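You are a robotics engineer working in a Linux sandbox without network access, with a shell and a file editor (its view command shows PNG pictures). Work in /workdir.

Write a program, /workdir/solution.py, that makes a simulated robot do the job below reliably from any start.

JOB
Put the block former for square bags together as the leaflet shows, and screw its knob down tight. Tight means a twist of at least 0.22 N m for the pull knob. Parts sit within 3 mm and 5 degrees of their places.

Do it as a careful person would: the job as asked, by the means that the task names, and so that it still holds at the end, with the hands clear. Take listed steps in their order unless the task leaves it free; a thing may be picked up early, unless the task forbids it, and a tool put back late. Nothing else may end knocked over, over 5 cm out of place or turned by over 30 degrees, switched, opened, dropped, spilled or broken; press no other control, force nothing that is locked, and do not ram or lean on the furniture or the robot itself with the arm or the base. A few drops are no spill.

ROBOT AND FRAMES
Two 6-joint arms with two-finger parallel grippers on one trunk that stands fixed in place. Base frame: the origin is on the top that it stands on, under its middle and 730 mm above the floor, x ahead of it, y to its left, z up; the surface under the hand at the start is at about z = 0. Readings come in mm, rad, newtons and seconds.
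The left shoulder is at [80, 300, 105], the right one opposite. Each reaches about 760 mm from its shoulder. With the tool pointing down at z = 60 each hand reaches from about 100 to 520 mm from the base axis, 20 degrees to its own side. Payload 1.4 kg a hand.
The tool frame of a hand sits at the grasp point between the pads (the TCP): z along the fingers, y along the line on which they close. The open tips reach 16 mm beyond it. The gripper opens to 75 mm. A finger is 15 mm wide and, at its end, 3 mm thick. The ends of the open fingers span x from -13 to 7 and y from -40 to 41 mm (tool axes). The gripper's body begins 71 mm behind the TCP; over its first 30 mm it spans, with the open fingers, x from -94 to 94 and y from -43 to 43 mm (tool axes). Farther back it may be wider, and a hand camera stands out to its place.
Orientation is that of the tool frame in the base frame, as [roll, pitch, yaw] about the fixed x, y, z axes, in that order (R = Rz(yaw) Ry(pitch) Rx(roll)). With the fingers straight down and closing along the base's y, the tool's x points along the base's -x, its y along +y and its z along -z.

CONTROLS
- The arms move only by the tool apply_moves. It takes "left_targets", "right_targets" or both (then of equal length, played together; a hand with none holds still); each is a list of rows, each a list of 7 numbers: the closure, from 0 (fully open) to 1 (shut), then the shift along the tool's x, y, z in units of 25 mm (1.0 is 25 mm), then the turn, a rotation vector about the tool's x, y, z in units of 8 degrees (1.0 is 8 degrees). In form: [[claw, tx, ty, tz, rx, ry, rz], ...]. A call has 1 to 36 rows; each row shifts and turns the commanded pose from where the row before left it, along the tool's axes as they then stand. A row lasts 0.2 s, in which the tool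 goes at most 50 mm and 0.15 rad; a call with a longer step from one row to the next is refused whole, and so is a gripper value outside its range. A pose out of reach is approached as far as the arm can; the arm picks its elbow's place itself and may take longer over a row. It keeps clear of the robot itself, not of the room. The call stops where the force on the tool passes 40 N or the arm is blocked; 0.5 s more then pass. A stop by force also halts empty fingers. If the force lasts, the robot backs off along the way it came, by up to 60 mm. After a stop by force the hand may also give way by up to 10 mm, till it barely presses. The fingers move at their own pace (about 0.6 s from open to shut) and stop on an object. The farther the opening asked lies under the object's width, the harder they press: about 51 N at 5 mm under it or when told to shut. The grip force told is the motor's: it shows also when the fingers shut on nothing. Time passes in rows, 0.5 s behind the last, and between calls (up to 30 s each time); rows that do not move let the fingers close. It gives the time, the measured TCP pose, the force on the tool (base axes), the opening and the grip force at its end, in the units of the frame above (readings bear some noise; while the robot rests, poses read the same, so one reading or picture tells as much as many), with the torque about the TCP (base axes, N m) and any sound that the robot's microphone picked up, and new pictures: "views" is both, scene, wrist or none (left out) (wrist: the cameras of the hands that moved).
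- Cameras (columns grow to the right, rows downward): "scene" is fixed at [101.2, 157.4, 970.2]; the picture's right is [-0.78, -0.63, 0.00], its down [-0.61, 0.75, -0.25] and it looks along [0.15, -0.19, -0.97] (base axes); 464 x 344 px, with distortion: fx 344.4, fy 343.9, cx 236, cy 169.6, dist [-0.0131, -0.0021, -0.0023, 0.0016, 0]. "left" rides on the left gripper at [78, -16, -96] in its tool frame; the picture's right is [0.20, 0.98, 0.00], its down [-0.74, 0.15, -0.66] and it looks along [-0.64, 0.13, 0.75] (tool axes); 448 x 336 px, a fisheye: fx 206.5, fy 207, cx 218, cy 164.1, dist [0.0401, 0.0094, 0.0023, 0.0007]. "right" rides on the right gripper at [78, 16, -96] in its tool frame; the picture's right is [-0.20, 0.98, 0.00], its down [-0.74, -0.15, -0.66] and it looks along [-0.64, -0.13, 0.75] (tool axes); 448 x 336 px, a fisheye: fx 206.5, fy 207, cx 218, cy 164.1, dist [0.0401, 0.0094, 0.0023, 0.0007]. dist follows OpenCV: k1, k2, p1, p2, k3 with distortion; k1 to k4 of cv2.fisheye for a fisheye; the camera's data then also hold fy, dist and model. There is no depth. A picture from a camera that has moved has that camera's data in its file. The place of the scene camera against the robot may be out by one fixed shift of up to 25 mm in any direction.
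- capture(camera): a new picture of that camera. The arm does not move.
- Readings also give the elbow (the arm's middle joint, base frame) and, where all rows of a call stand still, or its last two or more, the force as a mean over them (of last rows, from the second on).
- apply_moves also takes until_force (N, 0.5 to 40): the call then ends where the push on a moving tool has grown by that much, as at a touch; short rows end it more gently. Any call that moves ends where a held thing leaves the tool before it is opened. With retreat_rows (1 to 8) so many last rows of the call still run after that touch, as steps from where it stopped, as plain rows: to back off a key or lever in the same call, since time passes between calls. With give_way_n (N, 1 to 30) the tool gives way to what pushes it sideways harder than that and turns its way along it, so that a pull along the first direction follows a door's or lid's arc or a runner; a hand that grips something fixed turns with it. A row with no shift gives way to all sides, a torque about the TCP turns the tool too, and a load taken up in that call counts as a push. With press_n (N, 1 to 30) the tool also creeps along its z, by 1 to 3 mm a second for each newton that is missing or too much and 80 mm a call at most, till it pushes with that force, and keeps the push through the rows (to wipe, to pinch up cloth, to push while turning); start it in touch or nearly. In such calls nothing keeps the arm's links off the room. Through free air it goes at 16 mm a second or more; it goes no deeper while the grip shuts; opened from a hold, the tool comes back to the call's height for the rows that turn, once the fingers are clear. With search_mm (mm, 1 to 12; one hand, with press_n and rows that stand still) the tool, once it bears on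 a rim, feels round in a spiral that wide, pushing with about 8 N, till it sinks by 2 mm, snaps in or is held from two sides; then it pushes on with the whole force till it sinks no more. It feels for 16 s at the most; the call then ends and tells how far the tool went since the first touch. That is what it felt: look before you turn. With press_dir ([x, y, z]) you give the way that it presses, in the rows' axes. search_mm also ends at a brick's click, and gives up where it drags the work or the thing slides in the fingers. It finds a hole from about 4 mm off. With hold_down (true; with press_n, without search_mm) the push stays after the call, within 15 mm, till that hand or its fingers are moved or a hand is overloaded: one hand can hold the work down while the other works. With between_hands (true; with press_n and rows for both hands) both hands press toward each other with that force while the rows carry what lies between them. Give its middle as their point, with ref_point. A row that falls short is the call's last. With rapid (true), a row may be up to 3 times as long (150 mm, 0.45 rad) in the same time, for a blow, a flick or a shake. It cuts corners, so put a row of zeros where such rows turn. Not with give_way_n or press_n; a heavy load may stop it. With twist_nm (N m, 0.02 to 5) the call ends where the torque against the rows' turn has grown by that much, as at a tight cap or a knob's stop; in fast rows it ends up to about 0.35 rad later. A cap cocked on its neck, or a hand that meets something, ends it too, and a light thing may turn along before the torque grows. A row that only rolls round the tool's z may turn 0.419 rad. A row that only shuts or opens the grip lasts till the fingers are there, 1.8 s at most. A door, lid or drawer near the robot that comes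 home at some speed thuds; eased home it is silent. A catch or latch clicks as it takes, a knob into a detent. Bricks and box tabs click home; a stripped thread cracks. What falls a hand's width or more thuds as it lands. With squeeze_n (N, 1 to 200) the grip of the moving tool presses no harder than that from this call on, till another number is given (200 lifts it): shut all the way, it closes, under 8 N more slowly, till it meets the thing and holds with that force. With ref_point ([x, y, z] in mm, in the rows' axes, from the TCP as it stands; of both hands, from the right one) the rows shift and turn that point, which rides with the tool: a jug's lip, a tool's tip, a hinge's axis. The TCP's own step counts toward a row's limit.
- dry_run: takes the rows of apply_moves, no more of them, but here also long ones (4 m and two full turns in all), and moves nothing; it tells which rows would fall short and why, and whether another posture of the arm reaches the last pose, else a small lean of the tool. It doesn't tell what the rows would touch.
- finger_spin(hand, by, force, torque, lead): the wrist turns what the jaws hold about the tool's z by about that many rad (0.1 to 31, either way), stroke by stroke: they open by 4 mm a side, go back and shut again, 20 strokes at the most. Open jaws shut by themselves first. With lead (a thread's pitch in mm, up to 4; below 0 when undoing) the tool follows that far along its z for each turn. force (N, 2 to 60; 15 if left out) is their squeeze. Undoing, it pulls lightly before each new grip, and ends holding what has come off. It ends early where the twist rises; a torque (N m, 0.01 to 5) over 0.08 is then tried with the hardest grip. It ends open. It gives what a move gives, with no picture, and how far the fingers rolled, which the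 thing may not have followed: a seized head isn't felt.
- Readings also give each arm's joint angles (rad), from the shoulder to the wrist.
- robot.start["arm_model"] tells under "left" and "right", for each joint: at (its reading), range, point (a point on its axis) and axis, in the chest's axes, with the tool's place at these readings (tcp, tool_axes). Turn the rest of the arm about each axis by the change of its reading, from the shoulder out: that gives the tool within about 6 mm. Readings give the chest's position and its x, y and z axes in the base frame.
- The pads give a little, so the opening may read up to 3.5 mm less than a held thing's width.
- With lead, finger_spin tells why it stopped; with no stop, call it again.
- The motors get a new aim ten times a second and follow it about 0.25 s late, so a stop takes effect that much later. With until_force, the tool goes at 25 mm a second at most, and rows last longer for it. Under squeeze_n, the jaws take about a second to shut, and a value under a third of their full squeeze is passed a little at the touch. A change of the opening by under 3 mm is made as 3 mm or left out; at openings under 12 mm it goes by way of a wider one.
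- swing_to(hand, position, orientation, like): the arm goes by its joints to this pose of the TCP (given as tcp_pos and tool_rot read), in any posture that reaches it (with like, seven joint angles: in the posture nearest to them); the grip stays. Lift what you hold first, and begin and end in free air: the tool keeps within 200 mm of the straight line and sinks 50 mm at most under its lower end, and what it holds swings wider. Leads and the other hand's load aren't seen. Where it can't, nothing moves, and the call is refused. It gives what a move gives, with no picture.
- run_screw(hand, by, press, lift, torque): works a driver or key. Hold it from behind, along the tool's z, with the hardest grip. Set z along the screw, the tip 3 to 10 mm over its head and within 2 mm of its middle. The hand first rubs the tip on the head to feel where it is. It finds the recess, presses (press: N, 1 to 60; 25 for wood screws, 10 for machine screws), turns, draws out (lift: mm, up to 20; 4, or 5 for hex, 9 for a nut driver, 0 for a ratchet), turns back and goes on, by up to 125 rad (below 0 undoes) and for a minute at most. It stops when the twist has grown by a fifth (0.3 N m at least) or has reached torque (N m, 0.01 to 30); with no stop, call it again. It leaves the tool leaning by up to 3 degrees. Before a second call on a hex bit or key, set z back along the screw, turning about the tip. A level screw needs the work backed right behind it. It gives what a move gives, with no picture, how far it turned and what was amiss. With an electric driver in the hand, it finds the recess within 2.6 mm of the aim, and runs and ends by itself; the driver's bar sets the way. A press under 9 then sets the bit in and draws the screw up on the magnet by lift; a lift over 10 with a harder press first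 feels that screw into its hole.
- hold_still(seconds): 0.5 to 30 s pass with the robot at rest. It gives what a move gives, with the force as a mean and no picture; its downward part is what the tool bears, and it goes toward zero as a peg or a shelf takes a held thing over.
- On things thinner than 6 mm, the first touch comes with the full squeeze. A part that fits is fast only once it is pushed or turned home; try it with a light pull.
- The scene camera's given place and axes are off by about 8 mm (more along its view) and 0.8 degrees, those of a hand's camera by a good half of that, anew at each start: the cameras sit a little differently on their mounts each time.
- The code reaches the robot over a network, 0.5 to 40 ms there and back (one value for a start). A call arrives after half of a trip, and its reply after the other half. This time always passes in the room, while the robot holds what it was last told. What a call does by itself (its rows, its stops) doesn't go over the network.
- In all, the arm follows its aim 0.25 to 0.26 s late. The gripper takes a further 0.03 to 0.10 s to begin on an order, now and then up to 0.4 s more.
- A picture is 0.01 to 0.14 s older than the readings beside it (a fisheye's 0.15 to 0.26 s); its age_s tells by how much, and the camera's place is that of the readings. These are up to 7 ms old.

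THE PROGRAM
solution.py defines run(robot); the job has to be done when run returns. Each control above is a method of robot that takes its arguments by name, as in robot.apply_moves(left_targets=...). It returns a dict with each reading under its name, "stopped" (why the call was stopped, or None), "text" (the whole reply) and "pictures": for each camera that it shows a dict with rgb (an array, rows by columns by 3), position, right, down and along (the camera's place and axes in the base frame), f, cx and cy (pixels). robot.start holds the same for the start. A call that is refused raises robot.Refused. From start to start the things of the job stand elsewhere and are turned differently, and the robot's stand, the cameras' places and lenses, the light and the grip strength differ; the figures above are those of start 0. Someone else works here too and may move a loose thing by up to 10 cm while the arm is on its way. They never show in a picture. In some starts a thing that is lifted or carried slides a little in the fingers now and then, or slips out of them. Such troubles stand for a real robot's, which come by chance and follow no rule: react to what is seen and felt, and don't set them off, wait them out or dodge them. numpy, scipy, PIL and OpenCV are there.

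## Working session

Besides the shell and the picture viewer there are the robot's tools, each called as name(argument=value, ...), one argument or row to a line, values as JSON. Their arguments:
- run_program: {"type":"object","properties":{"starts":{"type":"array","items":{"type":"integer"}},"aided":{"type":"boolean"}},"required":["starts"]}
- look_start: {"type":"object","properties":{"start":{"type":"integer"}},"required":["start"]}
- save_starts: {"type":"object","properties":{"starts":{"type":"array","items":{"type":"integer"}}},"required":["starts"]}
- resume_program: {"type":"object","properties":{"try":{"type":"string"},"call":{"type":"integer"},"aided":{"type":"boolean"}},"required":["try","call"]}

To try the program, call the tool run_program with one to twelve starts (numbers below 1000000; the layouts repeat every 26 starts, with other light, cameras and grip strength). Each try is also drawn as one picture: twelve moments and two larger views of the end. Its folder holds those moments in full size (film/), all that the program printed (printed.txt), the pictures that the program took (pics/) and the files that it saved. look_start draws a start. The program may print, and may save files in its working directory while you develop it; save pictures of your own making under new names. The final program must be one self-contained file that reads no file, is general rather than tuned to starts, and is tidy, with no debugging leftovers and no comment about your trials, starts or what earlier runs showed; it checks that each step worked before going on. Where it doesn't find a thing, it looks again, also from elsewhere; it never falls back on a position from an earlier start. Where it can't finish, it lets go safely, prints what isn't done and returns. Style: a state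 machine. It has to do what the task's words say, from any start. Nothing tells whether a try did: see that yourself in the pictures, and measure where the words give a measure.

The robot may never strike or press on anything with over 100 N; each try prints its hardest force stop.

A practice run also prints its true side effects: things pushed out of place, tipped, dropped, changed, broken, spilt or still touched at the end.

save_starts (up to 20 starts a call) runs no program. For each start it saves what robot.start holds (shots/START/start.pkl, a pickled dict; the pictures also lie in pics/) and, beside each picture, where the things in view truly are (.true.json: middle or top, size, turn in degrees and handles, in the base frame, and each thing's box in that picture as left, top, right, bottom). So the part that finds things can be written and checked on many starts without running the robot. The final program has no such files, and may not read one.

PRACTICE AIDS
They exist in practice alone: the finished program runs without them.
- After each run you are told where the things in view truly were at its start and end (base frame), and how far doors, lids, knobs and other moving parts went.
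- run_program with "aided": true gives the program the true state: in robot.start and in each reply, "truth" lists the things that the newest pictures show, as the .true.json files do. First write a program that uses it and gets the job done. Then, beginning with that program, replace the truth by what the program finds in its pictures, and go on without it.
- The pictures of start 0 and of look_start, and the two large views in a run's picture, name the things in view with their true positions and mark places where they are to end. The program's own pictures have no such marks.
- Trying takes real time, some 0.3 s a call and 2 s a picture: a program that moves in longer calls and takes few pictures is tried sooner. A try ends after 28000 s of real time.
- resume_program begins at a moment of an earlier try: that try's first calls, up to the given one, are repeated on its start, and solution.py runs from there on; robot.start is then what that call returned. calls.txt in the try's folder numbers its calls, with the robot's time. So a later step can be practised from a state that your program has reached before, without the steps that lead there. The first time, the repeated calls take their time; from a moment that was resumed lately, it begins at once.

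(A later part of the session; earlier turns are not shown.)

```bash
cd /workdir && wc -l src/*.py && cat src/a_geometry.py src/b_shapes.py src/c_kinematics.py
```

```text
   97 src/a_geometry.py
  219 src/b_shapes.py
   95 src/c_kinematics.py
  227 src/d_vision.py
   39 src/e_belief.py
  240 src/f_arm.py
  375 src/g_scene.py
   88 src/h_room.py
  190 src/i_planner.py
  340 src/j_job.py
 1910 total
import collections
import functools
import itertools

import cv2
import numpy as np
from scipy.sparse.csgraph import dijkstra
from scipy.spatial import ConvexHull
from scipy.spatial.distance import cdist
from scipy.spatial.transform import Rotation

# ----------------------------------------------------------------------------
# Rigid poses, as 4 x 4 matrices in mm
# ----------------------------------------------------------------------------
DEG = np.pi / 180
UP = np.array([0.0, 0.0, 1.0])


def rotation(vector):
    angle = np.sqrt(vector[0] ** 2 + vector[1] ** 2 + vector[2] ** 2)
    if angle < 1e-12:
        return np.eye(3)
    x, y, z = np.asarray(vector) / angle
    cross = np.array([[0, -z, y], [z, 0, -x], [-y, x, 0]])
    return np.eye(3) + np.sin(angle) * cross + (1 - np.cos(angle)) * cross @ cross


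def rotation_vector(matrix):
    axis = 0.5 * np.array([matrix[2, 1] - matrix[1, 2], matrix[0, 2] - matrix[2, 0],
                           matrix[1, 0] - matrix[0, 1]])
    sine, cosine = np.sqrt(axis @ axis), 0.5 * (np.trace(matrix) - 1)
    if cosine < -0.99:
        return Rotation.from_matrix(matrix).as_rotvec()
    return axis if sine < 1e-9 else axis * np.arctan2(sine, cosine) / sine


def pose(position=(0, 0, 0), matrix=None):
    result = np.eye(4)
    result[:3, 3] = position
    if matrix is not None:
        result[:3, :3] = matrix
    return result


def shift(x=0.0, y=0.0, z=0.0):
    return pose((x, y, z))


def turn(x=0.0, y=0.0, z=0.0):
    return pose(matrix=rotation((x, y, z)))


def upright(x, y, yaw, z=0.0):
    return pose((x, y, z), rotation((0, 0, yaw)))


def inverse(frame):
    return pose(-frame[:3, :3].T @ frame[:3, 3], frame[:3, :3].T)


def carry(frame, points):
    return np.asarray(points) @ frame[:3, :3].T + frame[:3, 3]


def nudge(step):
    """The pose of a small step: three shifts, then a rotation vector."""
    return pose(step[:3], rotation(step[3:]))


def step_between(first, second):
    """The step, in the axes of the first pose, that leads to the second."""
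    relative = inverse(first) @ second
    return np.r_[relative[:3, 3], rotation_vector(relative[:3, :3])]


def yaw_of(frame):
    return np.arctan2(frame[1, 0], frame[0, 0])


def wrap(angle, period=2 * np.pi):
    return (angle + period / 2) % period - period / 2


def length(vector):
    return float(np.linalg.norm(vector))


def spun(frame, centre, angle, axis=UP):
    """The pose after a turn about an axis through a point."""
    return pose(centre) @ pose(matrix=rotation(angle * axis)) @ pose(-centre) @ frame


def line_of_poses(first, last, spacing):
    """Evenly spaced poses that lead from one pose to another."""
    step = step_between(first, last)
    count = max(1, int(np.ceil(max(length(step[:3]), 100 * length(step[3:])) / spacing)))
    return [first @ nudge(step * (index + 1) / count) for index in range(count)]
# ----------------------------------------------------------------------------
# Shapes: convex pieces to hide things behind, and edges to match in pictures
# ----------------------------------------------------------------------------
def box(low, high):
    """The six planes (outward normal, offset) that bound a box."""
    return np.c_[np.vstack([np.eye(3), -np.eye(3)]), np.r_[-np.asarray(high), low]]


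class Shape:
    def __init__(self, pieces, edges=(), spacing=3.0, outline_only=False, boxy=True):
        self.outline_only = outline_only
        self.corners = [np.asarray(piece, float) for piece in pieces]
        self.planes = [np.unique(ConvexHull(c).equations.round(5), axis=0) for c in self.corners]
        every = np.vstack(self.corners)
        self.low, self.high = every.min(0), every.max(0)
        self.boxes = [box(piece.min(0), piece.max(0)) for piece in ([every] if boxy else self.corners)]
        hull = every[ConvexHull(every).vertices]
        self.skeleton = np.unique(((hull[:, None] + hull[None]) / 2).reshape(-1, 3), axis=0) if len(hull) < 30 else hull
        self.centre = (self.low + self.high) / 2
        self.radius = length(self.high - self.low) / 2
        self.edges = np.asarray(edges, float).reshape(-1, 2, 3)
        points, along, owner = [], [], []
        for index, (start, end) in enumerate(self.edges):
            size = length(end - start)
            count = max(1, round(size / spacing))
            for fraction in (np.arange(count) + 0.5) / count:
                points.append(start + fraction * (end - start))
                along.append((end - start) / size)
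                owner.append(index)
        self.points, self.along, self.owner = np.array(points), np.array(along), np.array(owner)

    def entry(self, eye, rays, grow=0.0):
        """Where each ray from the eye enters the shape, in ray lengths (inf: never)."""
        nearest = np.full(len(rays), np.inf)
        for planes in self.planes:
            gap = planes[:, :3] @ eye + planes[:, 3] - grow
            rate = (planes[:, :3] / -(gap[:, None] + 1e-9)) @ rays.T
            facing = gap > 0
            enter = rate[facing].min(0, initial=1e9)
            hit = (enter > 0) & (enter > rate[~facing].max(0, initial=0))
            nearest[hit] = np.minimum(nearest[hit], 1 / enter[hit])
        return nearest


def at_height(outline, z):
    return [(x, y, z) for x, y in outline]


def prism(outline, bottom, top):
    return at_height(outline, bottom) + at_height(outline, top)


def loop(points, closed=True):
    return list(zip(points, points[1:] + points[:1] if closed else points[1:]))


def risers(outline, bottom, top):
    return list(zip(at_height(outline, bottom), at_height(outline, top)))


def rectangle(x0, x1, y0, y1):
    return [(x0, y0), (x1, y0), (x1, y1), (x0, y1)]


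def square(half):
    return rectangle(-half, half, -half, half)


def circle(radius, sides=16):
    return [(radius * np.cos(a), radius * np.sin(a)) for a in np.arange(sides) * 2 * np.pi / sides]


def mirrored(outline):
    return [(x, -y) for x, y in outline]


def prism_edges(outline, bottom, top):
    return loop(at_height(outline, bottom)) + loop(at_height(outline, top)) + risers(outline, bottom, top)


def pierced_slab(half_x, half_y, half_hole, bottom, top):
    """The pieces of a slab with a square hole through its middle."""
    return [prism(outline, bottom, top) for outline in (
        rectangle(-half_x, -half_hole, -half_y, half_y), rectangle(half_hole, half_x, -half_y, half_y),
        rectangle(-half_x, half_x, -half_y, -half_hole), rectangle(-half_x, half_x, half_hole, half_y))]


def turned(profile, sides):
    """Pieces and edges of a many-sided body, from (radius, height) pairs."""
    rings = [at_height(circle(radius, sides), z) for radius, z in profile]
    edges = [edge for ring in rings for edge in loop(ring)]
    return [sum(rings, [])], edges + [edge for low, high in zip(rings, rings[1:]) for edge in zip(low, high)]


# ----------------------------------------------------------------------------
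# The parts of the block former: z up from the foot, x along the row of blocks
# ----------------------------------------------------------------------------
BLOCK_HEIGHT, HALF_WIDTH, HALF_LENGTH = 100.0, 25.0, 69.6
PLATE_HEIGHT, COVER_HEIGHT, STUD_TOP = 6.0, 12.0, 125.0


def tongue(face, side):
    """The piece and the edges of a dovetail tongue with tapered ends."""
    def outline(neck, wide, depth):
        return [(face, -neck), (face + side * depth, -wide), (face + side * depth, wide), (face, neck)]
    full, end = outline(7.0, 10.6, 8.0), outline(5.1, 8.6, 6.1)
    rings = [at_height(end, 0), at_height(full, 6), at_height(full, BLOCK_HEIGHT - 6), at_height(end, BLOCK_HEIGHT)]
    edges = [edge for ring in rings for edge in loop(ring, False)]
    return sum(rings, []), edges + [edge for low, high in zip(rings, rings[1:]) for edge in zip(low, high)]


def cheeks(face):
    """Half the outline of a grooved face, from its corner inward, and the pieces beside the groove."""
    half = [(face, HALF_WIDTH), (face, 7.8), (face + 8.5, 11.3)]
    cheek = half + [(face + 8.5, HALF_WIDTH)]
    return half, [prism(outline, 0, BLOCK_HEIGHT) for outline in (cheek, mirrored(cheek))]


def core_shape():
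    (front, front_edges), (back, back_edges) = tongue(19, 1), tongue(-19, -1)
    edges = front_edges + back_edges + risers(rectangle(-19, 19, -HALF_WIDTH, HALF_WIDTH), 0, BLOCK_HEIGHT)
    side = [(19, 5.1), (19, HALF_WIDTH), (-19, HALF_WIDTH), (-19, 5.1)]
    for z in (0, BLOCK_HEIGHT):
        edges += loop(at_height(side, z), False) + loop(at_height(mirrored(side), z), False)
        edges += loop(at_height(square(6.6), z))
    return Shape(pierced_slab(19, HALF_WIDTH, 6.6, 0, BLOCK_HEIGHT) + [front, back], edges)


def filler_shape():
    (nose, edges), (groove, pieces) = tongue(8, 1), cheeks(-16)
    half = [(8, 5.1), (8, HALF_WIDTH)] + groove
    for z in (0, BLOCK_HEIGHT):
        edges += loop(at_height(half + mirrored(half)[::-1], z), False)
    edges += risers(half[1:] + mirrored(half[1:]), 0, BLOCK_HEIGHT)
    return Shape(pieces + [nose, prism(rectangle(-7.5, 8, -HALF_WIDTH, HALF_WIDTH), 0, BLOCK_HEIGHT)], edges)


def gusset_shape():
    groove, pieces = cheeks(-13)
    half = [(13, 19), (13, HALF_WIDTH)] + groove
    wing = [(-4.5, 0), (4, 0), (13, 19), (13, HALF_WIDTH), (-4.5, HALF_WIDTH)]
    pieces += [prism(outline, 0, BLOCK_HEIGHT) for outline in (wing, mirrored(wing))]
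    return Shape(pieces, prism_edges([(4, 0)] + half + mirrored(half)[::-1], 0, BLOCK_HEIGHT))


def cover_shape():
    edges = prism_edges(rectangle(-HALF_LENGTH, HALF_LENGTH, -HALF_WIDTH, HALF_WIDTH), 0, COVER_HEIGHT)
    edges += loop(at_height(square(6.7), 0)) + loop(at_height(square(6.7), COVER_HEIGHT))
    return Shape(pierced_slab(HALF_LENGTH, HALF_WIDTH, 6.7, 0, COVER_HEIGHT), edges)


def sole_shape():
    plate = rectangle(-HALF_LENGTH, HALF_LENGTH, -HALF_WIDTH, HALF_WIDTH)
    tip = at_height(square(3.8), 115.7)
    pieces = [prism(plate, 0, PLATE_HEIGHT), prism(square(6), PLATE_HEIGHT, 112.7) + tip,
              prism(circle(4, 8), 115.7, STUD_TOP)]
    return Shape(pieces, prism_edges(plate, 0, PLATE_HEIGHT) + prism_edges(square(6), PLATE_HEIGHT, 112.7), boxy=False)


def knob_shape():
    neck, neck_edges = turned([(11, 0), (11, 13)], 16)
    head, head_edges = turned([(11, 13), (19, 18), (19, 30.5), (15.3, 35)], 12)
    return Shape(neck + head, neck_edges + head_edges, outline_only=True)


# ----------------------------------------------------------------------------
# The hand, in the tool frame
# ----------------------------------------------------------------------------
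FULL_OPENING = 75.0
FINGER_FRONT = [(5.8, 2.8, 15.7), (6.2, 5.1, 1.5), (7.1, 7.1, -13.5), (8.3, 14.2, -33.5), (9, 24, -56), (9, 24, -65)]
FINGER_BACK = [(-5.8, 0.7, 16.4), (-19.1, 0.7, 1.2), (-29, 0.7, -13.5), (-41, 0.7, -33.5), (-60, 0.7, -56),
               (-88, 0.7, -65)]


@functools.lru_cache(maxsize=None)
def hand_shape(opening):
    """The fingers and their carriage; the edges are the outline of the fingers' ends."""
    pieces, edges = [prism(rectangle(-94, 10, -52, 52), -92, -65)], []
    for side in (1, -1):
        front, back = [[(x, side * (y + opening / 2), z) for x, y, z in line] for line in (FINGER_FRONT, FINGER_BACK)]
        inner = [(x - 1.2, b[1], z + 0.7) for (x, _, z), b in zip(front, back)]
        pieces += [front[a:b] + back[a:b] + inner[a:b] for a, b in ((0, 2), (1, 3), (2, 4), (3, 6))]
        edges += loop(front[3::-1] + inner[:1] + back[:3], False)
    return Shape(pieces, edges, spacing=2.0)


SHAPES = {'sole': sole_shape(), 'core': core_shape(), 'filler': filler_shape(), 'gusset': gusset_shape(),
          'cover': cover_shape(), 'knob': knob_shape()}
SYMMETRY = {'sole': np.pi, 'core': np.pi, 'filler': 2 * np.pi, 'gusset': 2 * np.pi, 'cover': np.pi, 'knob': np.pi / 6}


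def alike(kind):
    """The turns of a part that leave it as it is."""
    return np.array([turn(z=yaw) for yaw in np.arange(0, 6.28, SYMMETRY[kind])])


def most_like(kind, frame, model):
    """Of the poses that a part's symmetry makes equal, the one turned most like the model."""
    return max(frame @ alike(kind), key=lambda option: (option[:3, :3] * model[:3, :3]).sum())


# The leaflet is a tent whose printed face looks toward its -y
LEAFLET_FRONT, LEAFLET_RIDGE, LEAFLET_HALF = np.array([0, -96.0, 0]), np.array([0, 38.0, 265]), 210.0
LEAFLET_YELLOW = [(-149, 89), (-49, 73), (51, 111), (150, 69)]
LEAFLET = Shape([[np.add(point, (x, 0, 0)) for x in (-LEAFLET_HALF, LEAFLET_HALF)
                  for point in (LEAFLET_FRONT, LEAFLET_RIDGE, -LEAFLET_FRONT)]])

# Where each part belongs on the sole, in the leaflet's order: the seat that it fits onto, how far
# it slides from first touch to its seat, and its play there (mm along, across and up; degrees)
Seat = collections.namedtuple('Seat', 'kind place anchor slide play')
SEATS = {
    'sole': Seat('sole', np.eye(4), None, 0.0, None),
    'core': Seat('core', shift(z=PLATE_HEIGHT), 'sole', STUD_TOP - PLATE_HEIGHT, (0.5, 0.5, 0.2, 2.5)),
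    'first filler': Seat('filler', upright(35.5, 0, 0, PLATE_HEIGHT), 'core', BLOCK_HEIGHT, (0.6, 0.6, 0.2, 1.5)),
    'second filler': Seat('filler', upright(-35.5, 0, np.pi, PLATE_HEIGHT), 'core', BLOCK_HEIGHT, (0.6, 0.6, 0.2, 1.5)),
    'first gusset': Seat('gusset', upright(57, 0, 0, PLATE_HEIGHT), 'first filler', BLOCK_HEIGHT, (0.6, 0.6, 0.2, 1.5)),
    'second gusset': Seat('gusset', upright(-57, 0, np.pi, PLATE_HEIGHT), 'second filler', BLOCK_HEIGHT, (0.6, 0.6, 0.2, 1.5)),
    'cover': Seat('cover', shift(z=PLATE_HEIGHT + BLOCK_HEIGHT), 'core', 19.0, (0.7, 0.7, 0.2, 2.5)),
    'knob': Seat('knob', shift(z=PLATE_HEIGHT + BLOCK_HEIGHT + COVER_HEIGHT), 'cover', 7.0, (0.7, 0.7, 3.0, 10.0))}
# ----------------------------------------------------------------------------
# Kinematics of one arm, as its motors read it; every function takes batches
# ----------------------------------------------------------------------------
MOVING_JOINTS = [0, 1, 3, 4, 5, 6]
FINGERS_DOWN = np.diag([-1.0, 1.0, -1.0])


def about(axis, angles):
    angles = np.asarray(angles, float)
    result = np.zeros(angles.shape + (3, 3))
    a, b = (axis + 1) % 3, (axis + 2) % 3
    result[..., axis, axis] = 1
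    result[..., a, a] = result[..., b, b] = np.cos(angles)
    result[..., b, a] = np.sin(angles)
    result[..., a, b] = -np.sin(angles)
    return result


def aimed(position, heading, lean):
    """A tool pose with level jaws, whose fingers lean from straight down toward the heading."""
    return pose(position, about(2, heading) @ about(1, -lean) @ FINGERS_DOWN)


class Chain:
    """Base turn, three parallel hinges, a side swing and a roll, measured from the arm model."""

    def __init__(self, model, chest):
        at = np.array(model['at'])[MOVING_JOINTS]
        points = np.array(model['point'])[MOVING_JOINTS] + chest
        axes = np.array(model['axis'])[MOVING_JOINTS]
        self.limits = np.array(model['range'])[MOVING_JOINTS]
        self.sign = -np.sign(axes[0, 2])
        self.base = points[0] * (1, 1, 0)
        wrist = points[5] + axes[5] * ((points[4] - points[5]) @ axes[5])
        heading = about(2, -self.sign * at[0])
        spots = [self.base, points[1], points[2], points[3], wrist]
        hinges = np.r_[0, np.cumsum(at[1:4])]
        self.links = np.array([(heading @ about(1, hinge)).T @ (end - start) * (1, 0, 1)
                               for hinge, start, end in zip(hinges, spots, spots[1:])])
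        self.reach = np.zeros(3)
        self.reach = self.forward(at)[:3, :3].T @ (np.array(model['tcp']) + chest - wrist)

    def frames(self, joints):
        """Places of shoulder, elbow, wrist hinge and wrist centre; axes of the swung link and the tool."""
        joints = np.asarray(joints, float)
        heading = about(2, -self.sign * joints[..., 0])
        hinges = np.cumsum(joints[..., 1:4], -1)
        spots = [self.base + heading @ self.links[0]]
        for index in range(3):
            spots.append(spots[-1] + (heading @ about(1, hinges[..., index])) @ self.links[index + 1])
        swung = heading @ about(1, hinges[..., 2] - np.pi) @ about(0, self.sign * (joints[..., 4] - np.pi / 2))
        return spots, swung, swung @ about(2, self.sign * joints[..., 5]) @ FINGERS_DOWN

    def forward(self, joints):
        spots, _, tool = self.frames(joints)
        result = np.zeros(tool.shape[:-2] + (4, 4))
        result[..., :3, :3], result[..., :3, 3], result[..., 3, 3] = tool, spots[3] + tool @ self.reach, 1
        return result

    def solve(self, tools):
        """Joint angles for tool poses, whatever the joints' limits; NaN where out of reach."""
        tools = np.asarray(tools, float)
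        wrist = tools[..., :3, 3] - tools[..., :3, :3] @ self.reach - self.base
        heading = np.arctan2(wrist[..., 1], wrist[..., 0])
        rest = about(2, -heading) @ tools[..., :3, :3] @ FINGERS_DOWN
        swing = np.arcsin(np.clip(-rest[..., 1, 2], -1, 1))
        last = np.arctan2(rest[..., 0, 2], rest[..., 2, 2]) + np.pi
        roll = np.arctan2(rest[..., 1, 0], rest[..., 1, 1])
        hinge = (about(2, -heading) @ wrist[..., None])[..., 0] - about(1, last) @ self.links[3] - self.links[0]
        span = np.hypot(hinge[..., 0], hinge[..., 2])
        upper, fore = np.linalg.norm(self.links[1:3], axis=1)
        slants = np.arctan2(self.links[1:3, 0], self.links[1:3, 2])
        with np.errstate(invalid='ignore'):
            bend = np.arccos((span ** 2 - upper ** 2 - fore ** 2) / (2 * upper * fore))
        first = (np.arctan2(hinge[..., 0], hinge[..., 2]) - slants[0]
                 - np.arctan2(fore * np.sin(bend), upper + fore * np.cos(bend)))
        second = bend + slants[0] - slants[1]
        return np.stack([-self.sign * heading, first, second, wrap(last - first - second),
                         np.pi / 2 + self.sign * swing, self.sign * roll], -1)

    def slack(self, joints):
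        """How far, in rad, the nearest joint is from an end of its range."""
        room = np.minimum(joints - self.limits[:, 0], self.limits[:, 1] - joints).min(-1)
        return np.where(np.isnan(room), -1.0, room)

    def gravity(self, joints):
        """Rough torques of the arm's own weight about its joints, in N m."""
        (shoulder, elbow, hinge, wrist), swung, tool = self.frames(joints)
        lumps = [(1.2, (shoulder + elbow) / 2), (1.0, (elbow + hinge) / 2), (0.85, wrist),
                 (0.7, wrist + tool @ (9.0, 0.0, 70.0))]
        across = about(2, -self.sign * np.asarray(joints)[..., 0])[..., 1]
        axes = [(shoulder, across, 0), (elbow, across, 1), (hinge, across, 2), (wrist, self.sign * swung[..., 0], 3)]
        torques = [sum((np.cross(centre - point, -9.81e-3 * mass * UP) * axis).sum(-1) for mass, centre in lumps[first:])
                   for point, axis, first in axes]
        return np.stack([0 * torques[0]] + torques + [0 * torques[0]], -1)
```

```bash
cd /workdir && cat src/d_vision.py
```

```text
# ----------------------------------------------------------------------------
# Pictures, and fitting a shape's edges to them
# ----------------------------------------------------------------------------
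# Mean and spread of redness, blueness and brightness, once the camera's cast is taken out
COLOURS = {'table': ((-0.13, 0.10, 4.72), (0.035, 0.028, 0.3)), 'sole': ((0.0, -0.01, 4.9), (0.025, 0.04, 0.3)),
           'core': ((0.20, -0.32, 4.4), (0.04, 0.06, 0.4)), 'filler': ((0.31, -0.21, 3.8), (0.07, 0.07, 0.42)),
           'gusset': ((-0.48, -0.27, 4.0), (0.12, 0.1, 0.45)), 'cover': ((0.22, -1.05, 4.6), (0.05, 0.22, 0.4)),
           'knob': ((-0.03, 0.03, 3.6), (0.06, 0.05, 0.42))}


def hues_of(rgb):
    red, green, blue = np.log(cv2.GaussianBlur(rgb.astype(np.float32), (0, 0), 0.6) + 6).transpose(2, 0, 1)
    return np.stack([red - green, blue - green, (red + green + blue) / 3], -1)


def colour_cast(rgb):
    """How a camera's colours are off, judged by the blue table top, which has to be in the picture."""
    hues = hues_of(rgb).reshape(-1, 3)
    hues = hues[(hues[:, 2] > np.median(hues[:, 2]) - 0.3) & (hues[:, 1] > -0.08)]
    blueness = hues[:, 1] - hues[:, 0]
    table = hues[np.abs(blueness - np.percentile(blueness, 88) + 0.02) < 0.07]
    return np.median(table, axis=0) - COLOURS['table'][0]


def colour_shares(hues):
    """For each known colour, how likely each pixel is to show it."""
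    odds = {name: (1 + (((hues - np.float32(mean)) / np.float32(spread)) ** 2).sum(-1) / 5) ** -4 / np.prod(spread)
            for name, (mean, spread) in COLOURS.items()}
    total = sum(odds.values()) + 0.5
    return {name: (value / total).astype(np.float32) for name, value in odds.items()}


class Picture:
    def __init__(self, data, cast):
        rgb = data['rgb'].astype(np.float32)
        self.height, self.width = rgb.shape[:2]
        self.focal = np.array([data['f'], data.get('fy', data['f'])])
        self.middle = np.array([data['cx'], data['cy']])
        self.lens = np.array(data.get('dist', [0.0] * 5))
        self.fisheye = data.get('model') == 'fisheye'
        u, _, v = np.linalg.svd(np.array([data['right'], data['down'], data['along']]).T)
        self.told_pose = pose(data['position'], u @ v)
        unlit = (cv2.blur(rgb.max(2), (3, 3)) < 9).astype(np.uint8)
        rows, columns = np.indices(unlit.shape)
        unlit[np.hypot(columns - self.middle[0], rows - self.middle[1]) < 0.45 * self.width] = 0
        unlit *= self.fisheye
        self.usable = self.open_view = cv2.erode(1 - unlit, np.ones((7, 7), np.uint8), borderValue=0) > 0
        self.pixel_rays = self.rays(np.stack([columns, rows], -1))
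        self.shares = colour_shares(hues_of(rgb) - np.float32(cast))
        grey = rgb.mean(2, keepdims=True)
        self.tones = np.concatenate([grey, 1.5 * (rgb - grey)], 2) * np.float32(np.exp(-cast[2]))

    def camera(self):
        return self.told_pose

    def project(self, points):
        """Pixels of points given in the camera's frame."""
        k = self.lens
        if self.fisheye:
            aside = np.maximum(np.hypot(points[..., 0], points[..., 1]), 1e-9)
            angle = np.minimum(np.arctan2(aside, points[..., 2]), 1.7)
            a2 = angle * angle
            bent = angle * (1 + a2 * (k[0] + a2 * (k[1] + a2 * (k[2] + a2 * k[3]))))
            return points[..., :2] * (bent / aside)[..., None] * self.focal + self.middle
        flat = points[..., :2] / np.maximum(points[..., 2:], 1e-3)
        r2 = np.minimum((flat * flat).sum(-1, keepdims=True), 1.5)
        return flat * (1 + r2 * (k[0] + r2 * k[1])) * self.focal + self.middle

    def rays(self, pixels):
        """Unit rays through pixels, in the camera's frame."""
        flat = (np.asarray(pixels, float) - self.middle) / self.focal
        bent = np.maximum(np.linalg.norm(flat, axis=-1), 1e-9)
        k, size = self.lens, bent
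        for _ in range(8):
            a2 = size * size
            size = bent / (1 + a2 * (k[0] + a2 * (k[1] + self.fisheye * a2 * (k[2] + a2 * k[3]))))
        angle = size if self.fisheye else np.arctan(size)
        return np.concatenate([flat * (np.sin(angle) / bent)[..., None], np.cos(angle)[..., None]], -1)

    def inside(self, pixels):
        column, row = np.round(pixels[..., 0]).astype(int), np.round(pixels[..., 1]).astype(int)
        within = (column >= 0) & (column < self.width) & (row >= 0) & (row < self.height)
        return within & self.usable[np.clip(row, 0, self.height - 1), np.clip(column, 0, self.width - 1)]

    def look_up(self, image, pixels):
        """The values of an image at pixels; NaN outside the open view."""
        columns = np.clip(np.round(pixels[..., 0]), 0, self.width - 1).astype(int)
        rows = np.clip(np.round(pixels[..., 1]), 0, self.height - 1).astype(int)
        return np.where(self.open_view[rows, columns], image[rows, columns], np.nan)

    def window(self, shape, frame, pad):
        """The rows and columns in which a shape may show."""
        pixels = self.project(carry(frame, shape.skeleton))
        low = np.clip(pixels.min(0) - pad - 2, 0, (self.width, self.height)).astype(int)
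        high = np.clip(pixels.max(0) + pad + 3, 0, (self.width, self.height)).astype(int)
        return slice(low[1], high[1]), slice(low[0], high[0])

    def silhouette(self, shape, frame, pad):
        """A window round a shape, and the shape's distance at each of its pixels."""
        window = self.window(shape, frame, pad)
        return window, self.depth_map([(shape, frame)], window)[window]

    def depth_map(self, bodies, window=(slice(0, 10 ** 4),) * 2):
        depth = np.full((self.height, self.width), np.inf)
        for shape, frame in bodies:
            part = tuple(slice(max(a.start, b.start), min(a.stop, b.stop))
                         for a, b in zip(window, self.window(shape, frame, 0)))
            rays = self.pixel_rays[part]
            if rays.size:
                found = shape.entry(-frame[:3, :3].T @ frame[:3, 3], rays.reshape(-1, 3) @ frame[:3, :3])
                depth[part] = np.minimum(depth[part], found.reshape(rays.shape[:2]))
        return depth


def sample(image, pixels):
    grid = pixels.astype(np.float32).reshape(len(pixels), -1, 2)
    values = cv2.remap(image, grid[..., 0], grid[..., 1], cv2.INTER_LINEAR, borderMode=cv2.BORDER_REPLICATE)
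    return values.reshape(pixels.shape[:-1] + image.shape[2:])


def hit_distance(rays, bodies, grow=0.0):
    """How far rays from the camera go before they meet one of the (shape, pose) bodies."""
    nearest = np.full(len(rays), np.inf)
    for shape, frame in bodies:
        centre = carry(frame, shape.centre)
        size = np.linalg.norm(rays, axis=1)
        close = np.linalg.norm(np.cross(rays, centre), axis=1) < (shape.radius + grow + 1) * size
        if close.any():
            eye = -frame[:3, :3].T @ frame[:3, 3]
            nearest[close] = np.minimum(nearest[close], shape.entry(eye, rays[close] @ frame[:3, :3], grow))
    return nearest


class EdgeView:
    """The edge points of a shape that a camera sees, with their pixels, normals and weights."""

    def __init__(self, picture, shape, frame, others):
        points, along = carry(frame, shape.points), shape.along @ frame[:3, :3].T
        pixels = picture.project(points)
        tangent = (picture.project(points + 0.5 * along) - pixels) / 0.5
        scale = np.linalg.norm(tangent, axis=1)
        seen = picture.inside(pixels) & (scale > 0.12)
        seen[seen] = hit_distance(points[seen], [(shape, frame)], -0.12) > 1
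        aside = np.cross(points[seen], along[seen])
        aside *= 0.2 / np.linalg.norm(aside, axis=1, keepdims=True)
        outline = seen.copy()
        outline[seen] = np.isinf(np.maximum(*[hit_distance(points[seen] + side * aside, [(shape, frame)])
                                              for side in (1, -1)]))
        if shape.outline_only:
            seen &= outline
        seen[seen] = hit_distance(points[seen], others, -0.1) > 1
        seen[seen] = hit_distance(points[seen], others, 1.5) > 1 - 4 / np.linalg.norm(points[seen], axis=1)
        self.local, self.pixels, self.outline = shape.points[seen], pixels[seen], outline[seen]
        self.tangent = tangent[seen] / scale[seen, None]
        self.normal = np.stack([-self.tangent[:, 1], self.tangent[:, 0]], 1)
        offset = self.pixels[None] - self.pixels[:, None]
        across = np.abs((offset * self.normal[:, None]).sum(2))
        beside = np.abs((offset * self.tangent[:, None]).sum(2)) < 0.5 + 1.5 * scale[seen][None]
        parallel, owner = np.abs(self.tangent @ self.tangent.T), shape.owner[seen]
        rival = beside & (owner[None] != owner[:, None]) & (parallel > 0.85) & ((across > 0.35) | (parallel < 0.997))
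        room = np.where(rival, across, 99).min(1, initial=99)
        self.room = np.where(self.outline, np.maximum(room, 6), room)
        self.weight = np.where(room > 2.5, 1, np.where(self.outline, 0.4, 0.04)) * np.minimum(scale[seen], 1.3)


def find_steps(image, view, reach):
    """Offset along its normal, and strength, of the colour step nearest each edge point."""
    offsets = np.arange(-reach - 1.5, reach + 1.6, 0.5)
    lines = view.pixels[:, None] + offsets[None, :, None] * view.normal[:, None]
    profile = sum(sample(image, lines + side * view.tangent[:, None]) for side in (-1.0, 0.0, 1.0)) / 3
    profile = profile.reshape(len(lines), len(offsets), -1)
    slope = np.linalg.norm(profile[:, 4:] + profile[:, 3:-1] - profile[:, 1:-3] - profile[:, :-4], axis=2) / 2
    where = offsets[3:-3]
    left, mid, right = slope[:, :-2], slope[:, 1:-1], slope[:, 2:]
    width = np.clip(0.5 * view.room, 1.0, 0.7 * reach)[:, None]
    merit = np.where((mid >= left) & (mid > right), mid * np.exp(-0.5 * (where / width) ** 2), 0)
    best = merit.argmax(1)
    pick = np.arange(len(best)), best
    bend = np.minimum(left[pick] - 2 * mid[pick] + right[pick], -1e-6)
    found = where[best] + 0.5 * np.clip(0.5 * (left[pick] - right[pick]) / bend, -1, 1)
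    return found, np.where(merit[pick] > 0, mid[pick], 0)


def edge_slopes(picture, frame, local, normal):
    """How each edge pixel moves along its normal with a step of the shape, in the shape's axes."""
    points = carry(frame, local)
    pixels = picture.project(points)
    push = np.stack([((picture.project(points + 0.05 * axis) - pixels) * normal).sum(1) / 0.05
                     for axis in frame[:3, :3].T], 1)
    return np.hstack([push, np.cross(local, push)]), pixels


class Match:
    """The pose of a shape that best fits the edges in a picture, near a guess of known spread."""

    def __init__(self, picture, shape, guess, spread, start, others, reaches):
        self.frame, self.support, self.surprise = start, 0.0, 0.0
        self.range = length(carry(start, shape.centre))
        prior = np.linalg.inv(spread)
        for reach in reaches:
            self.view = view = EdgeView(picture, shape, self.frame, others)
            if view.weight.sum() < 3:
                return
            offset, strength = find_steps(picture.tones, view, reach)
            found = view.pixels + offset[:, None] * view.normal
            self.clarity = strength ** 2 / (strength ** 2 + 9 ** 2)
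            for sweep in range(3):
                slopes, pixels = edge_slopes(picture, self.frame, view.local, view.normal)
                self.miss = miss = ((found - pixels) * view.normal).sum(1)
                width = max(0.4, reach / (2.5 + 1.5 * sweep))
                weight = view.weight * self.clarity / (1 + (miss / width) ** 2) / max(0.5, reach / 4) ** 2
                information, pull = slopes.T @ (slopes * weight[:, None]), slopes.T @ (weight * miss)
                home = step_between(self.frame, guess)
                self.frame = self.frame @ nudge(np.linalg.solve(information + prior, pull + prior @ home))
        counts = view.weight * np.where(view.outline, 1, 0.5)
        expected = np.where(view.outline, 1, 0.25 + 0.75 * self.clarity)
        self.support = counts @ (self.clarity / (1 + (miss / 0.8) ** 4)) / (counts @ expected)
        sight_line = self.frame[:3, :3].T @ carry(self.frame, shape.centre)
        floor = np.diag(np.r_[np.full(3, 0.0012 * self.range), np.full(3, (0.1 + 0.001 * self.range) * DEG)] ** 2)
        floor[:3, :3] += np.outer(sight_line, sight_line) * 0.004 ** 2
        soften = np.linalg.inv(np.eye(6) + information @ floor)
        self.information, self.rest = soften @ information, soften @ -prior @ step_between(self.frame, guess)
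        self.pull = self.pull_toward(guess)
        self.surprise = step_between(guess, self.frame) @ np.linalg.solve(spread + floor, step_between(guess, self.frame))

    def pull_toward(self, frame):
        return self.rest + self.information @ step_between(frame, self.frame)
```

```bash
cd /workdir && cat src/e_belief.py src/f_arm.py
```

```text
# ----------------------------------------------------------------------------
# One Kalman filter over the arms' calibration errors and the parts' poses
# ----------------------------------------------------------------------------
class Belief:
    """Holds the covariance; each owner keeps its own values and takes corrections."""

    def __init__(self):
        self.spread = np.zeros((0, 0))
        self.owners = []

    def enrol(self, owner, sigma):
        owner.slot = np.arange(len(self.spread), len(self.spread) + len(sigma))
        self.spread = np.pad(self.spread, (0, len(sigma)))
        self.owners.append(owner)
        self.fade(owner.slot, 0, sigma)

    def fade(self, slot, keep, sigma):
        """Keep only a share of what is known of some values, and add this much doubt."""
        self.spread[slot] *= keep
        self.spread[:, slot] *= keep
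        self.spread[slot, slot] += np.square(sigma)

    def tie(self, slot, other, slopes, sigma):
        """From now on some values follow others, within this much play."""
        self.spread[slot] = slopes @ self.spread[other]
        self.spread[:, slot] = self.spread[:, other] @ slopes.T
        self.spread[np.ix_(slot, slot)] += sigma @ sigma.T

    def foresee(self, slopes):
        return slopes @ self.spread @ slopes.T

    def update(self, slopes, information, pull):
        """Take in a measured pose, given by its information matrix and its pull on the foreseen one."""
        gain = self.spread @ slopes.T @ np.linalg.inv(np.eye(6) + information @ self.foresee(slopes))
        step = gain @ pull
        self.spread -= gain @ information @ slopes @ self.spread
        self.spread = (self.spread + self.spread.T) / 2
        for owner in self.owners:
            owner.correct(step[owner.slot])
# ----------------------------------------------------------------------------
# An arm: where it truly is, what room it takes, and how it is moved
# ----------------------------------------------------------------------------
class Trouble(Exception):
    """A step did not work out."""


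class Stopped(Trouble):
    """The robot ended a move early."""


def spread_of(mm, degrees):
    return np.r_[np.broadcast_to(mm, 3), np.broadcast_to(degrees, 3) * DEG]


STAND, OFFSET, SAG, DRIFT, MOUNT = (slice(6 * index, 6 * index + 6) for index in range(5))
ARM_DOUBT = np.r_[spread_of(4.0, 0.8), np.full(6, 1.4 * DEG), np.array([0, 0.1, 0.3, 1.2, 2.0, 0]) * DEG,
                  spread_of(0.7, 0.22), spread_of((2.6, 2.8, 4.8), 0.4)]
# Per joint, in rad: how far the command has to lead it either way, the least move that it makes
# cleanly, and the error that is not worth a move; then by how many rows it trails the shoulder
FRICTION_LEAD = np.array([[-5, -13, -20, -14, -12, -9], [5, 11, 7, 10, 12, 9]]) * 1e-3
RUN_UP = np.array([14, 14, 25, 25, 20, 20]) * 1e-3
JOINT_TOLERANCE = np.array([1.0, 1.5, 1.5, 1.5, 1.5, 5.0]) * 1e-3
SLOWNESS = np.array([0, 0, 0, 0.5, 0.4, 0.4])
STIFFNESS = np.array([80, 80, 80, 20, 20, 20])


@functools.lru_cache(maxsize=None)
def hand_balls(side, opening):
    """Balls (x, y, z, radius) that cover the hand, fingers first."""
    balls = []
    for sign, z in itertools.product((1, -1), (14, 7, 0, -10, -22, -36, -54)):
        radius = np.interp(-z, (-14, 14, 56), (2.0, 3.6, 12.5))
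        front, back = 7 - radius, np.interp(-z, (-16, 33, 56), (-6, -41, -60)) + radius
        for x in np.linspace(back, front, 3 if z > -15 else 4):
            balls.append((x, sign * (opening / 2 + radius), z, radius))
    balls += [(x, y, -80, 17) for x in (-82, -56, -30, -4) for y in (-38, -13, 13, 38)]
    toward = -16 if side == 'left' else 16
    balls += [(-44, 0, -112, 36), (10, 0, -112, 16), (35, toward / 3, -112, 15), (58, toward / 2, -112, 16),
              (85, toward, -105, 25)]
    return np.array(balls, float)


class Arm:
    def __init__(self, rig, side):
        start = rig.robot.start
        self.rig, self.side = rig, side
        self.inward = -1 if side == 'left' else 1
        self.chain = Chain(start['arm_model'][side], np.array(start['chest position']))
        self.read(start)
        self.command, self.in_step = self.told_tool, False
        self.cast = colour_cast(start['pictures'][side]['rgb'])
        self.told_mount = inverse(self.told_tool) @ Picture(start['pictures'][side], self.cast).told_pose
        self.errors = np.zeros(len(ARM_DOUBT))
        self.looked_from = self.joints
        self.leads = collections.defaultdict(FRICTION_LEAD.copy)
        self.closure, self.load = 0.0, None
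        rig.belief.enrol(self, ARM_DOUBT)

    def read(self, reply):
        turned_by = Rotation.from_euler('xyz', reply[self.side + '_tool_rot']).as_matrix()
        self.told_tool = pose(reply[self.side + '_tcp_pos'], turned_by)
        self.joints = self.chain.solve(self.told_tool)
        self.opening, self.twist = reply[self.side + '_opening'], reply[self.side + '_moment'][2]

    def correct(self, step):
        self.errors += step

    # Where it truly is
    def stand(self):
        return pose(self.chain.base) @ nudge(self.errors[STAND]) @ pose(-self.chain.base)

    def bend(self, joints):
        return self.errors[OFFSET] + self.errors[SAG] * self.chain.gravity(joints)

    def tool(self, joints=None):
        joints = self.joints if joints is None else joints
        return self.stand() @ self.chain.forward(joints + self.bend(joints)) @ nudge(self.errors[DRIFT])

    def mount(self):
        return self.told_mount @ nudge(self.errors[MOUNT])

    def solve(self, tools):
        """The joint readings at which the tool truly stands in these poses."""
        true = self.chain.solve(inverse(self.stand()) @ tools @ inverse(nudge(self.errors[DRIFT])))
        return true - self.bend(true - self.bend(true))

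    def slack(self, tools):
        return self.chain.slack(self.solve(tools))

    def eased(self, tool):
        """Joints for a pose, leaning it outward as little as the joints' ranges call for."""
        outward = tool[:3, 3] - self.chain.base
        axis = np.cross(outward, UP) / length(outward[:2])
        joints = self.solve(np.array([spun(tool, tool[:3, 3], lean * DEG, axis) for lean in range(0, 62, 2)]))
        return joints[np.minimum(self.chain.slack(joints), 0.06).argmax()]

    def posture(self, bearing, radius, height, lean, roll=0.0):
        """Joints for a pose given round the arm's base; bearing and roll count toward the other arm."""
        heading = self.inward * bearing * DEG
        spot = self.chain.base + (radius * np.cos(heading), radius * np.sin(heading), height)
        return self.solve(aimed(spot, heading + self.inward * roll * DEG, lean * DEG))

    def balls(self, joints, opening, load=None):
        """Centres and radii of balls that cover hand, load, wrist and forearm, for a batch of joints."""
        (_, elbow, hinge, wrist), swung, axes = self.chain.frames(joints + self.bend(joints))
        hand = hand_balls(self.side, round(opening))
        if load is not None:
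            points = carry(load.frame, load.shape.points[::len(load.shape.points) // 70])
            hand = np.vstack([hand, np.c_[points, np.ones(len(points))]])
        centres = wrist[:, None] + (hand[:, :3] + self.chain.reach) @ axes.transpose(0, 2, 1)
        links = [wrist, wrist + 58 * swung[..., 0]] + [hinge + share * (elbow - hinge) for share in (0, .25, .5, .75, 1)]
        centres = np.concatenate([centres, np.stack(links, 1)], 1)
        return carry(self.stand(), centres), np.r_[hand[:, 3], np.full(len(links), 46.0)]

    # How it is moved
    @property
    def lead(self):
        return self.leads[self.load and self.load.kind]

    def lead_for(self, way):
        return np.where(way > 0, self.lead[1], self.lead[0])

    def waypoints(self, start, end, pace):
        """A straight line in joint space, cut into rows."""
        marks = self.chain.forward(np.linspace(start, end, 9))
        steps = np.array([step_between(a, b) for a, b in zip(marks, marks[1:])])
        count = 8 * max(np.linalg.norm(steps[:, :3], axis=1).max() / pace,
                        np.linalg.norm(steps[:, 3:], axis=1).max() / min(0.12, pace / 200))
        return list(np.linspace(start, end, max(1, int(np.ceil(count))) + 1)[1:])

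    def row(self, step=np.zeros(6)):
        return [float(value) for value in np.r_[self.closure, step[:3] / 25, step[3:] / (8 * DEG)]]

    def send(self, rows, **options):
        for first in range(0, len(rows), 36):
            reply = self.rig.call('apply_moves', **{self.side + '_targets': rows[first:first + 36]}, **options)
            if reply['stopped'] or 'out of reach' in reply['text']:
                self.command, self.in_step = self.told_tool, False
                raise Stopped(f"the {self.side} arm stopped: {reply['stopped'] or 'out of reach'}")
        return reply

    def follow(self, path, pace=30.0, **options):
        """Take the command through these joint angles, with the slow wrist joints a little ahead."""
        marks = [self.chain.solve(self.command)]
        for joints in path + path[-1:]:
            marks += self.waypoints(marks[-1], joints, pace)
        ahead = marks[1:] + SLOWNESS * np.clip(np.diff(marks, axis=0), -0.03, 0.03)
        low, high = self.chain.limits.T
        rows = []
        for tool in self.chain.forward(np.clip(ahead, low + 0.01, high - 0.01)):
            rows.append(self.row(step_between(self.command, tool)))
            self.command = tool
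        return self.send(rows, **options)

    def glide(self, goal, way, learning, pace, run_up=None):
        """Command each joint as far beyond its goal as friction held it back before; way 0 leaves it at rest."""
        resting = (self.chain.solve(self.command) + self.joints + self.lead.mean(0)) / 2
        path = [] if run_up is None else [goal - run_up + self.lead_for(-way)] * 2 + [goal - run_up + self.lead_for(way)]
        self.follow([np.where(way == 0, resting, joints) for joints in path + [goal + self.lead_for(way)]], pace)
        self.lead[(way > 0).astype(int), np.arange(6)] += np.clip(goal - self.joints, -learning, learning) * (way != 0)
        np.clip(self.lead, FRICTION_LEAD - 0.03, FRICTION_LEAD + 0.03, out=self.lead)

    def miss(self, goal, point):
        """How far, in mm, a point of the tool is from its goal; height and turn count for less."""
        tool = self.tool()
        off = carry(tool, point) - carry(goal, point)
        return max(length(off[:2]), abs(off[2]) / 2, length(step_between(tool, goal)[3:]) / DEG / 1.5)

    def settle(self, goal, tolerance, point):
        """Come down to a pose exactly: joints stick, so each try repeats the same short run from above."""
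        joints = self.solve(goal)
        if self.chain.slack(joints) < 0.005:
            raise Trouble(f'a pose is out of reach for the {self.side} arm')
        run_up = 4 * (joints - self.solve(shift(z=2.5) @ goal))
        way = np.where(run_up < 0, -1, 1)
        for attempt in range(9):
            if self.miss(goal, point) < tolerance * (1 + attempt / 8):
                return
            wrong = np.abs(joints - self.joints) > JOINT_TOLERANCE
            wrong[1:4] = True
            self.glide(joints, way * wrong, 0.02, 6.0, way * np.maximum(np.abs(run_up), RUN_UP))

    def creep(self, poses, point=np.zeros(3), give=np.inf, learning=0.004, pace=6.0):
        """Go through poses one by one; False if something held the hand back by more than it may give."""
        course = carry(poses[-1], point) - carry(self.tool(), point)
        before = self.joints
        for goal in poses:
            joints = self.eased(goal)
            step, error = joints - before, joints - self.joints
            way = np.where(np.abs(step) > 0.005, np.sign(step), np.sign(error) * (np.abs(error) > 0.005))
            self.glide(joints, way, learning, pace)
            before = joints
            if (carry(goal, point) - carry(self.tool(), point)) @ course > give * length(course):
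                return False
        return True

    def sweep(self, poses, push=0.0, **options):
        """Go through closely spaced poses in one run, pushing straight down with so many newtons."""
        joints = self.solve(np.array(poses))
        if not (self.chain.slack(joints) > 0).all():
            raise Trouble(f'a pose is out of reach for the {self.side} arm')
        heights = self.chain.forward(joints[-1] + 1e-3 * np.eye(7, 6))[:, 2, 3]
        way = np.clip(np.gradient(joints, axis=0) / 0.004, -1, 1)
        friction = self.lead.mean(0) + way * (self.lead[1] - self.lead[0]) / 2
        self.follow(list(joints + friction - push * (heights[:6] - heights[6]) / STIFFNESS)[1:], 24.0, **options)

    def relax(self):
        """Stop pushing against whatever the hand has met."""
        self.follow([self.joints + self.lead.mean(0)])

    def set_opening(self, opening, **options):
        self.closure = 1 - opening / FULL_OPENING
        self.send([self.row()] * 2, **options)

    def picture(self):
        return self.send([self.row()], views='wrist')['pictures'][self.side]

    def get_in_step(self):
        """After a stop the command is only roughly known; in free air, set it anew."""
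        if not self.in_step:
            angles = Rotation.from_matrix(self.told_tool[:3, :3]).as_euler('xyz')
            self.command, self.in_step = self.told_tool, True
            self.rig.call('swing_to', hand=self.side, position=self.command[:3, 3].tolist(), orientation=angles.tolist())


class Rig:
    def __init__(self, robot):
        self.robot, self.belief = robot, Belief()
        self.arms = [Arm(self, side) for side in ('left', 'right')]
        self.arms[0].other, self.arms[1].other = self.arms[::-1]

    def call(self, control, **arguments):
        try:
            reply = getattr(self.robot, control)(**arguments)
        except self.robot.Refused as refusal:
            raise Trouble(f'{control} was refused: {refusal}') from refusal
        for arm in self.arms:
            arm.read(reply)
        return reply
```

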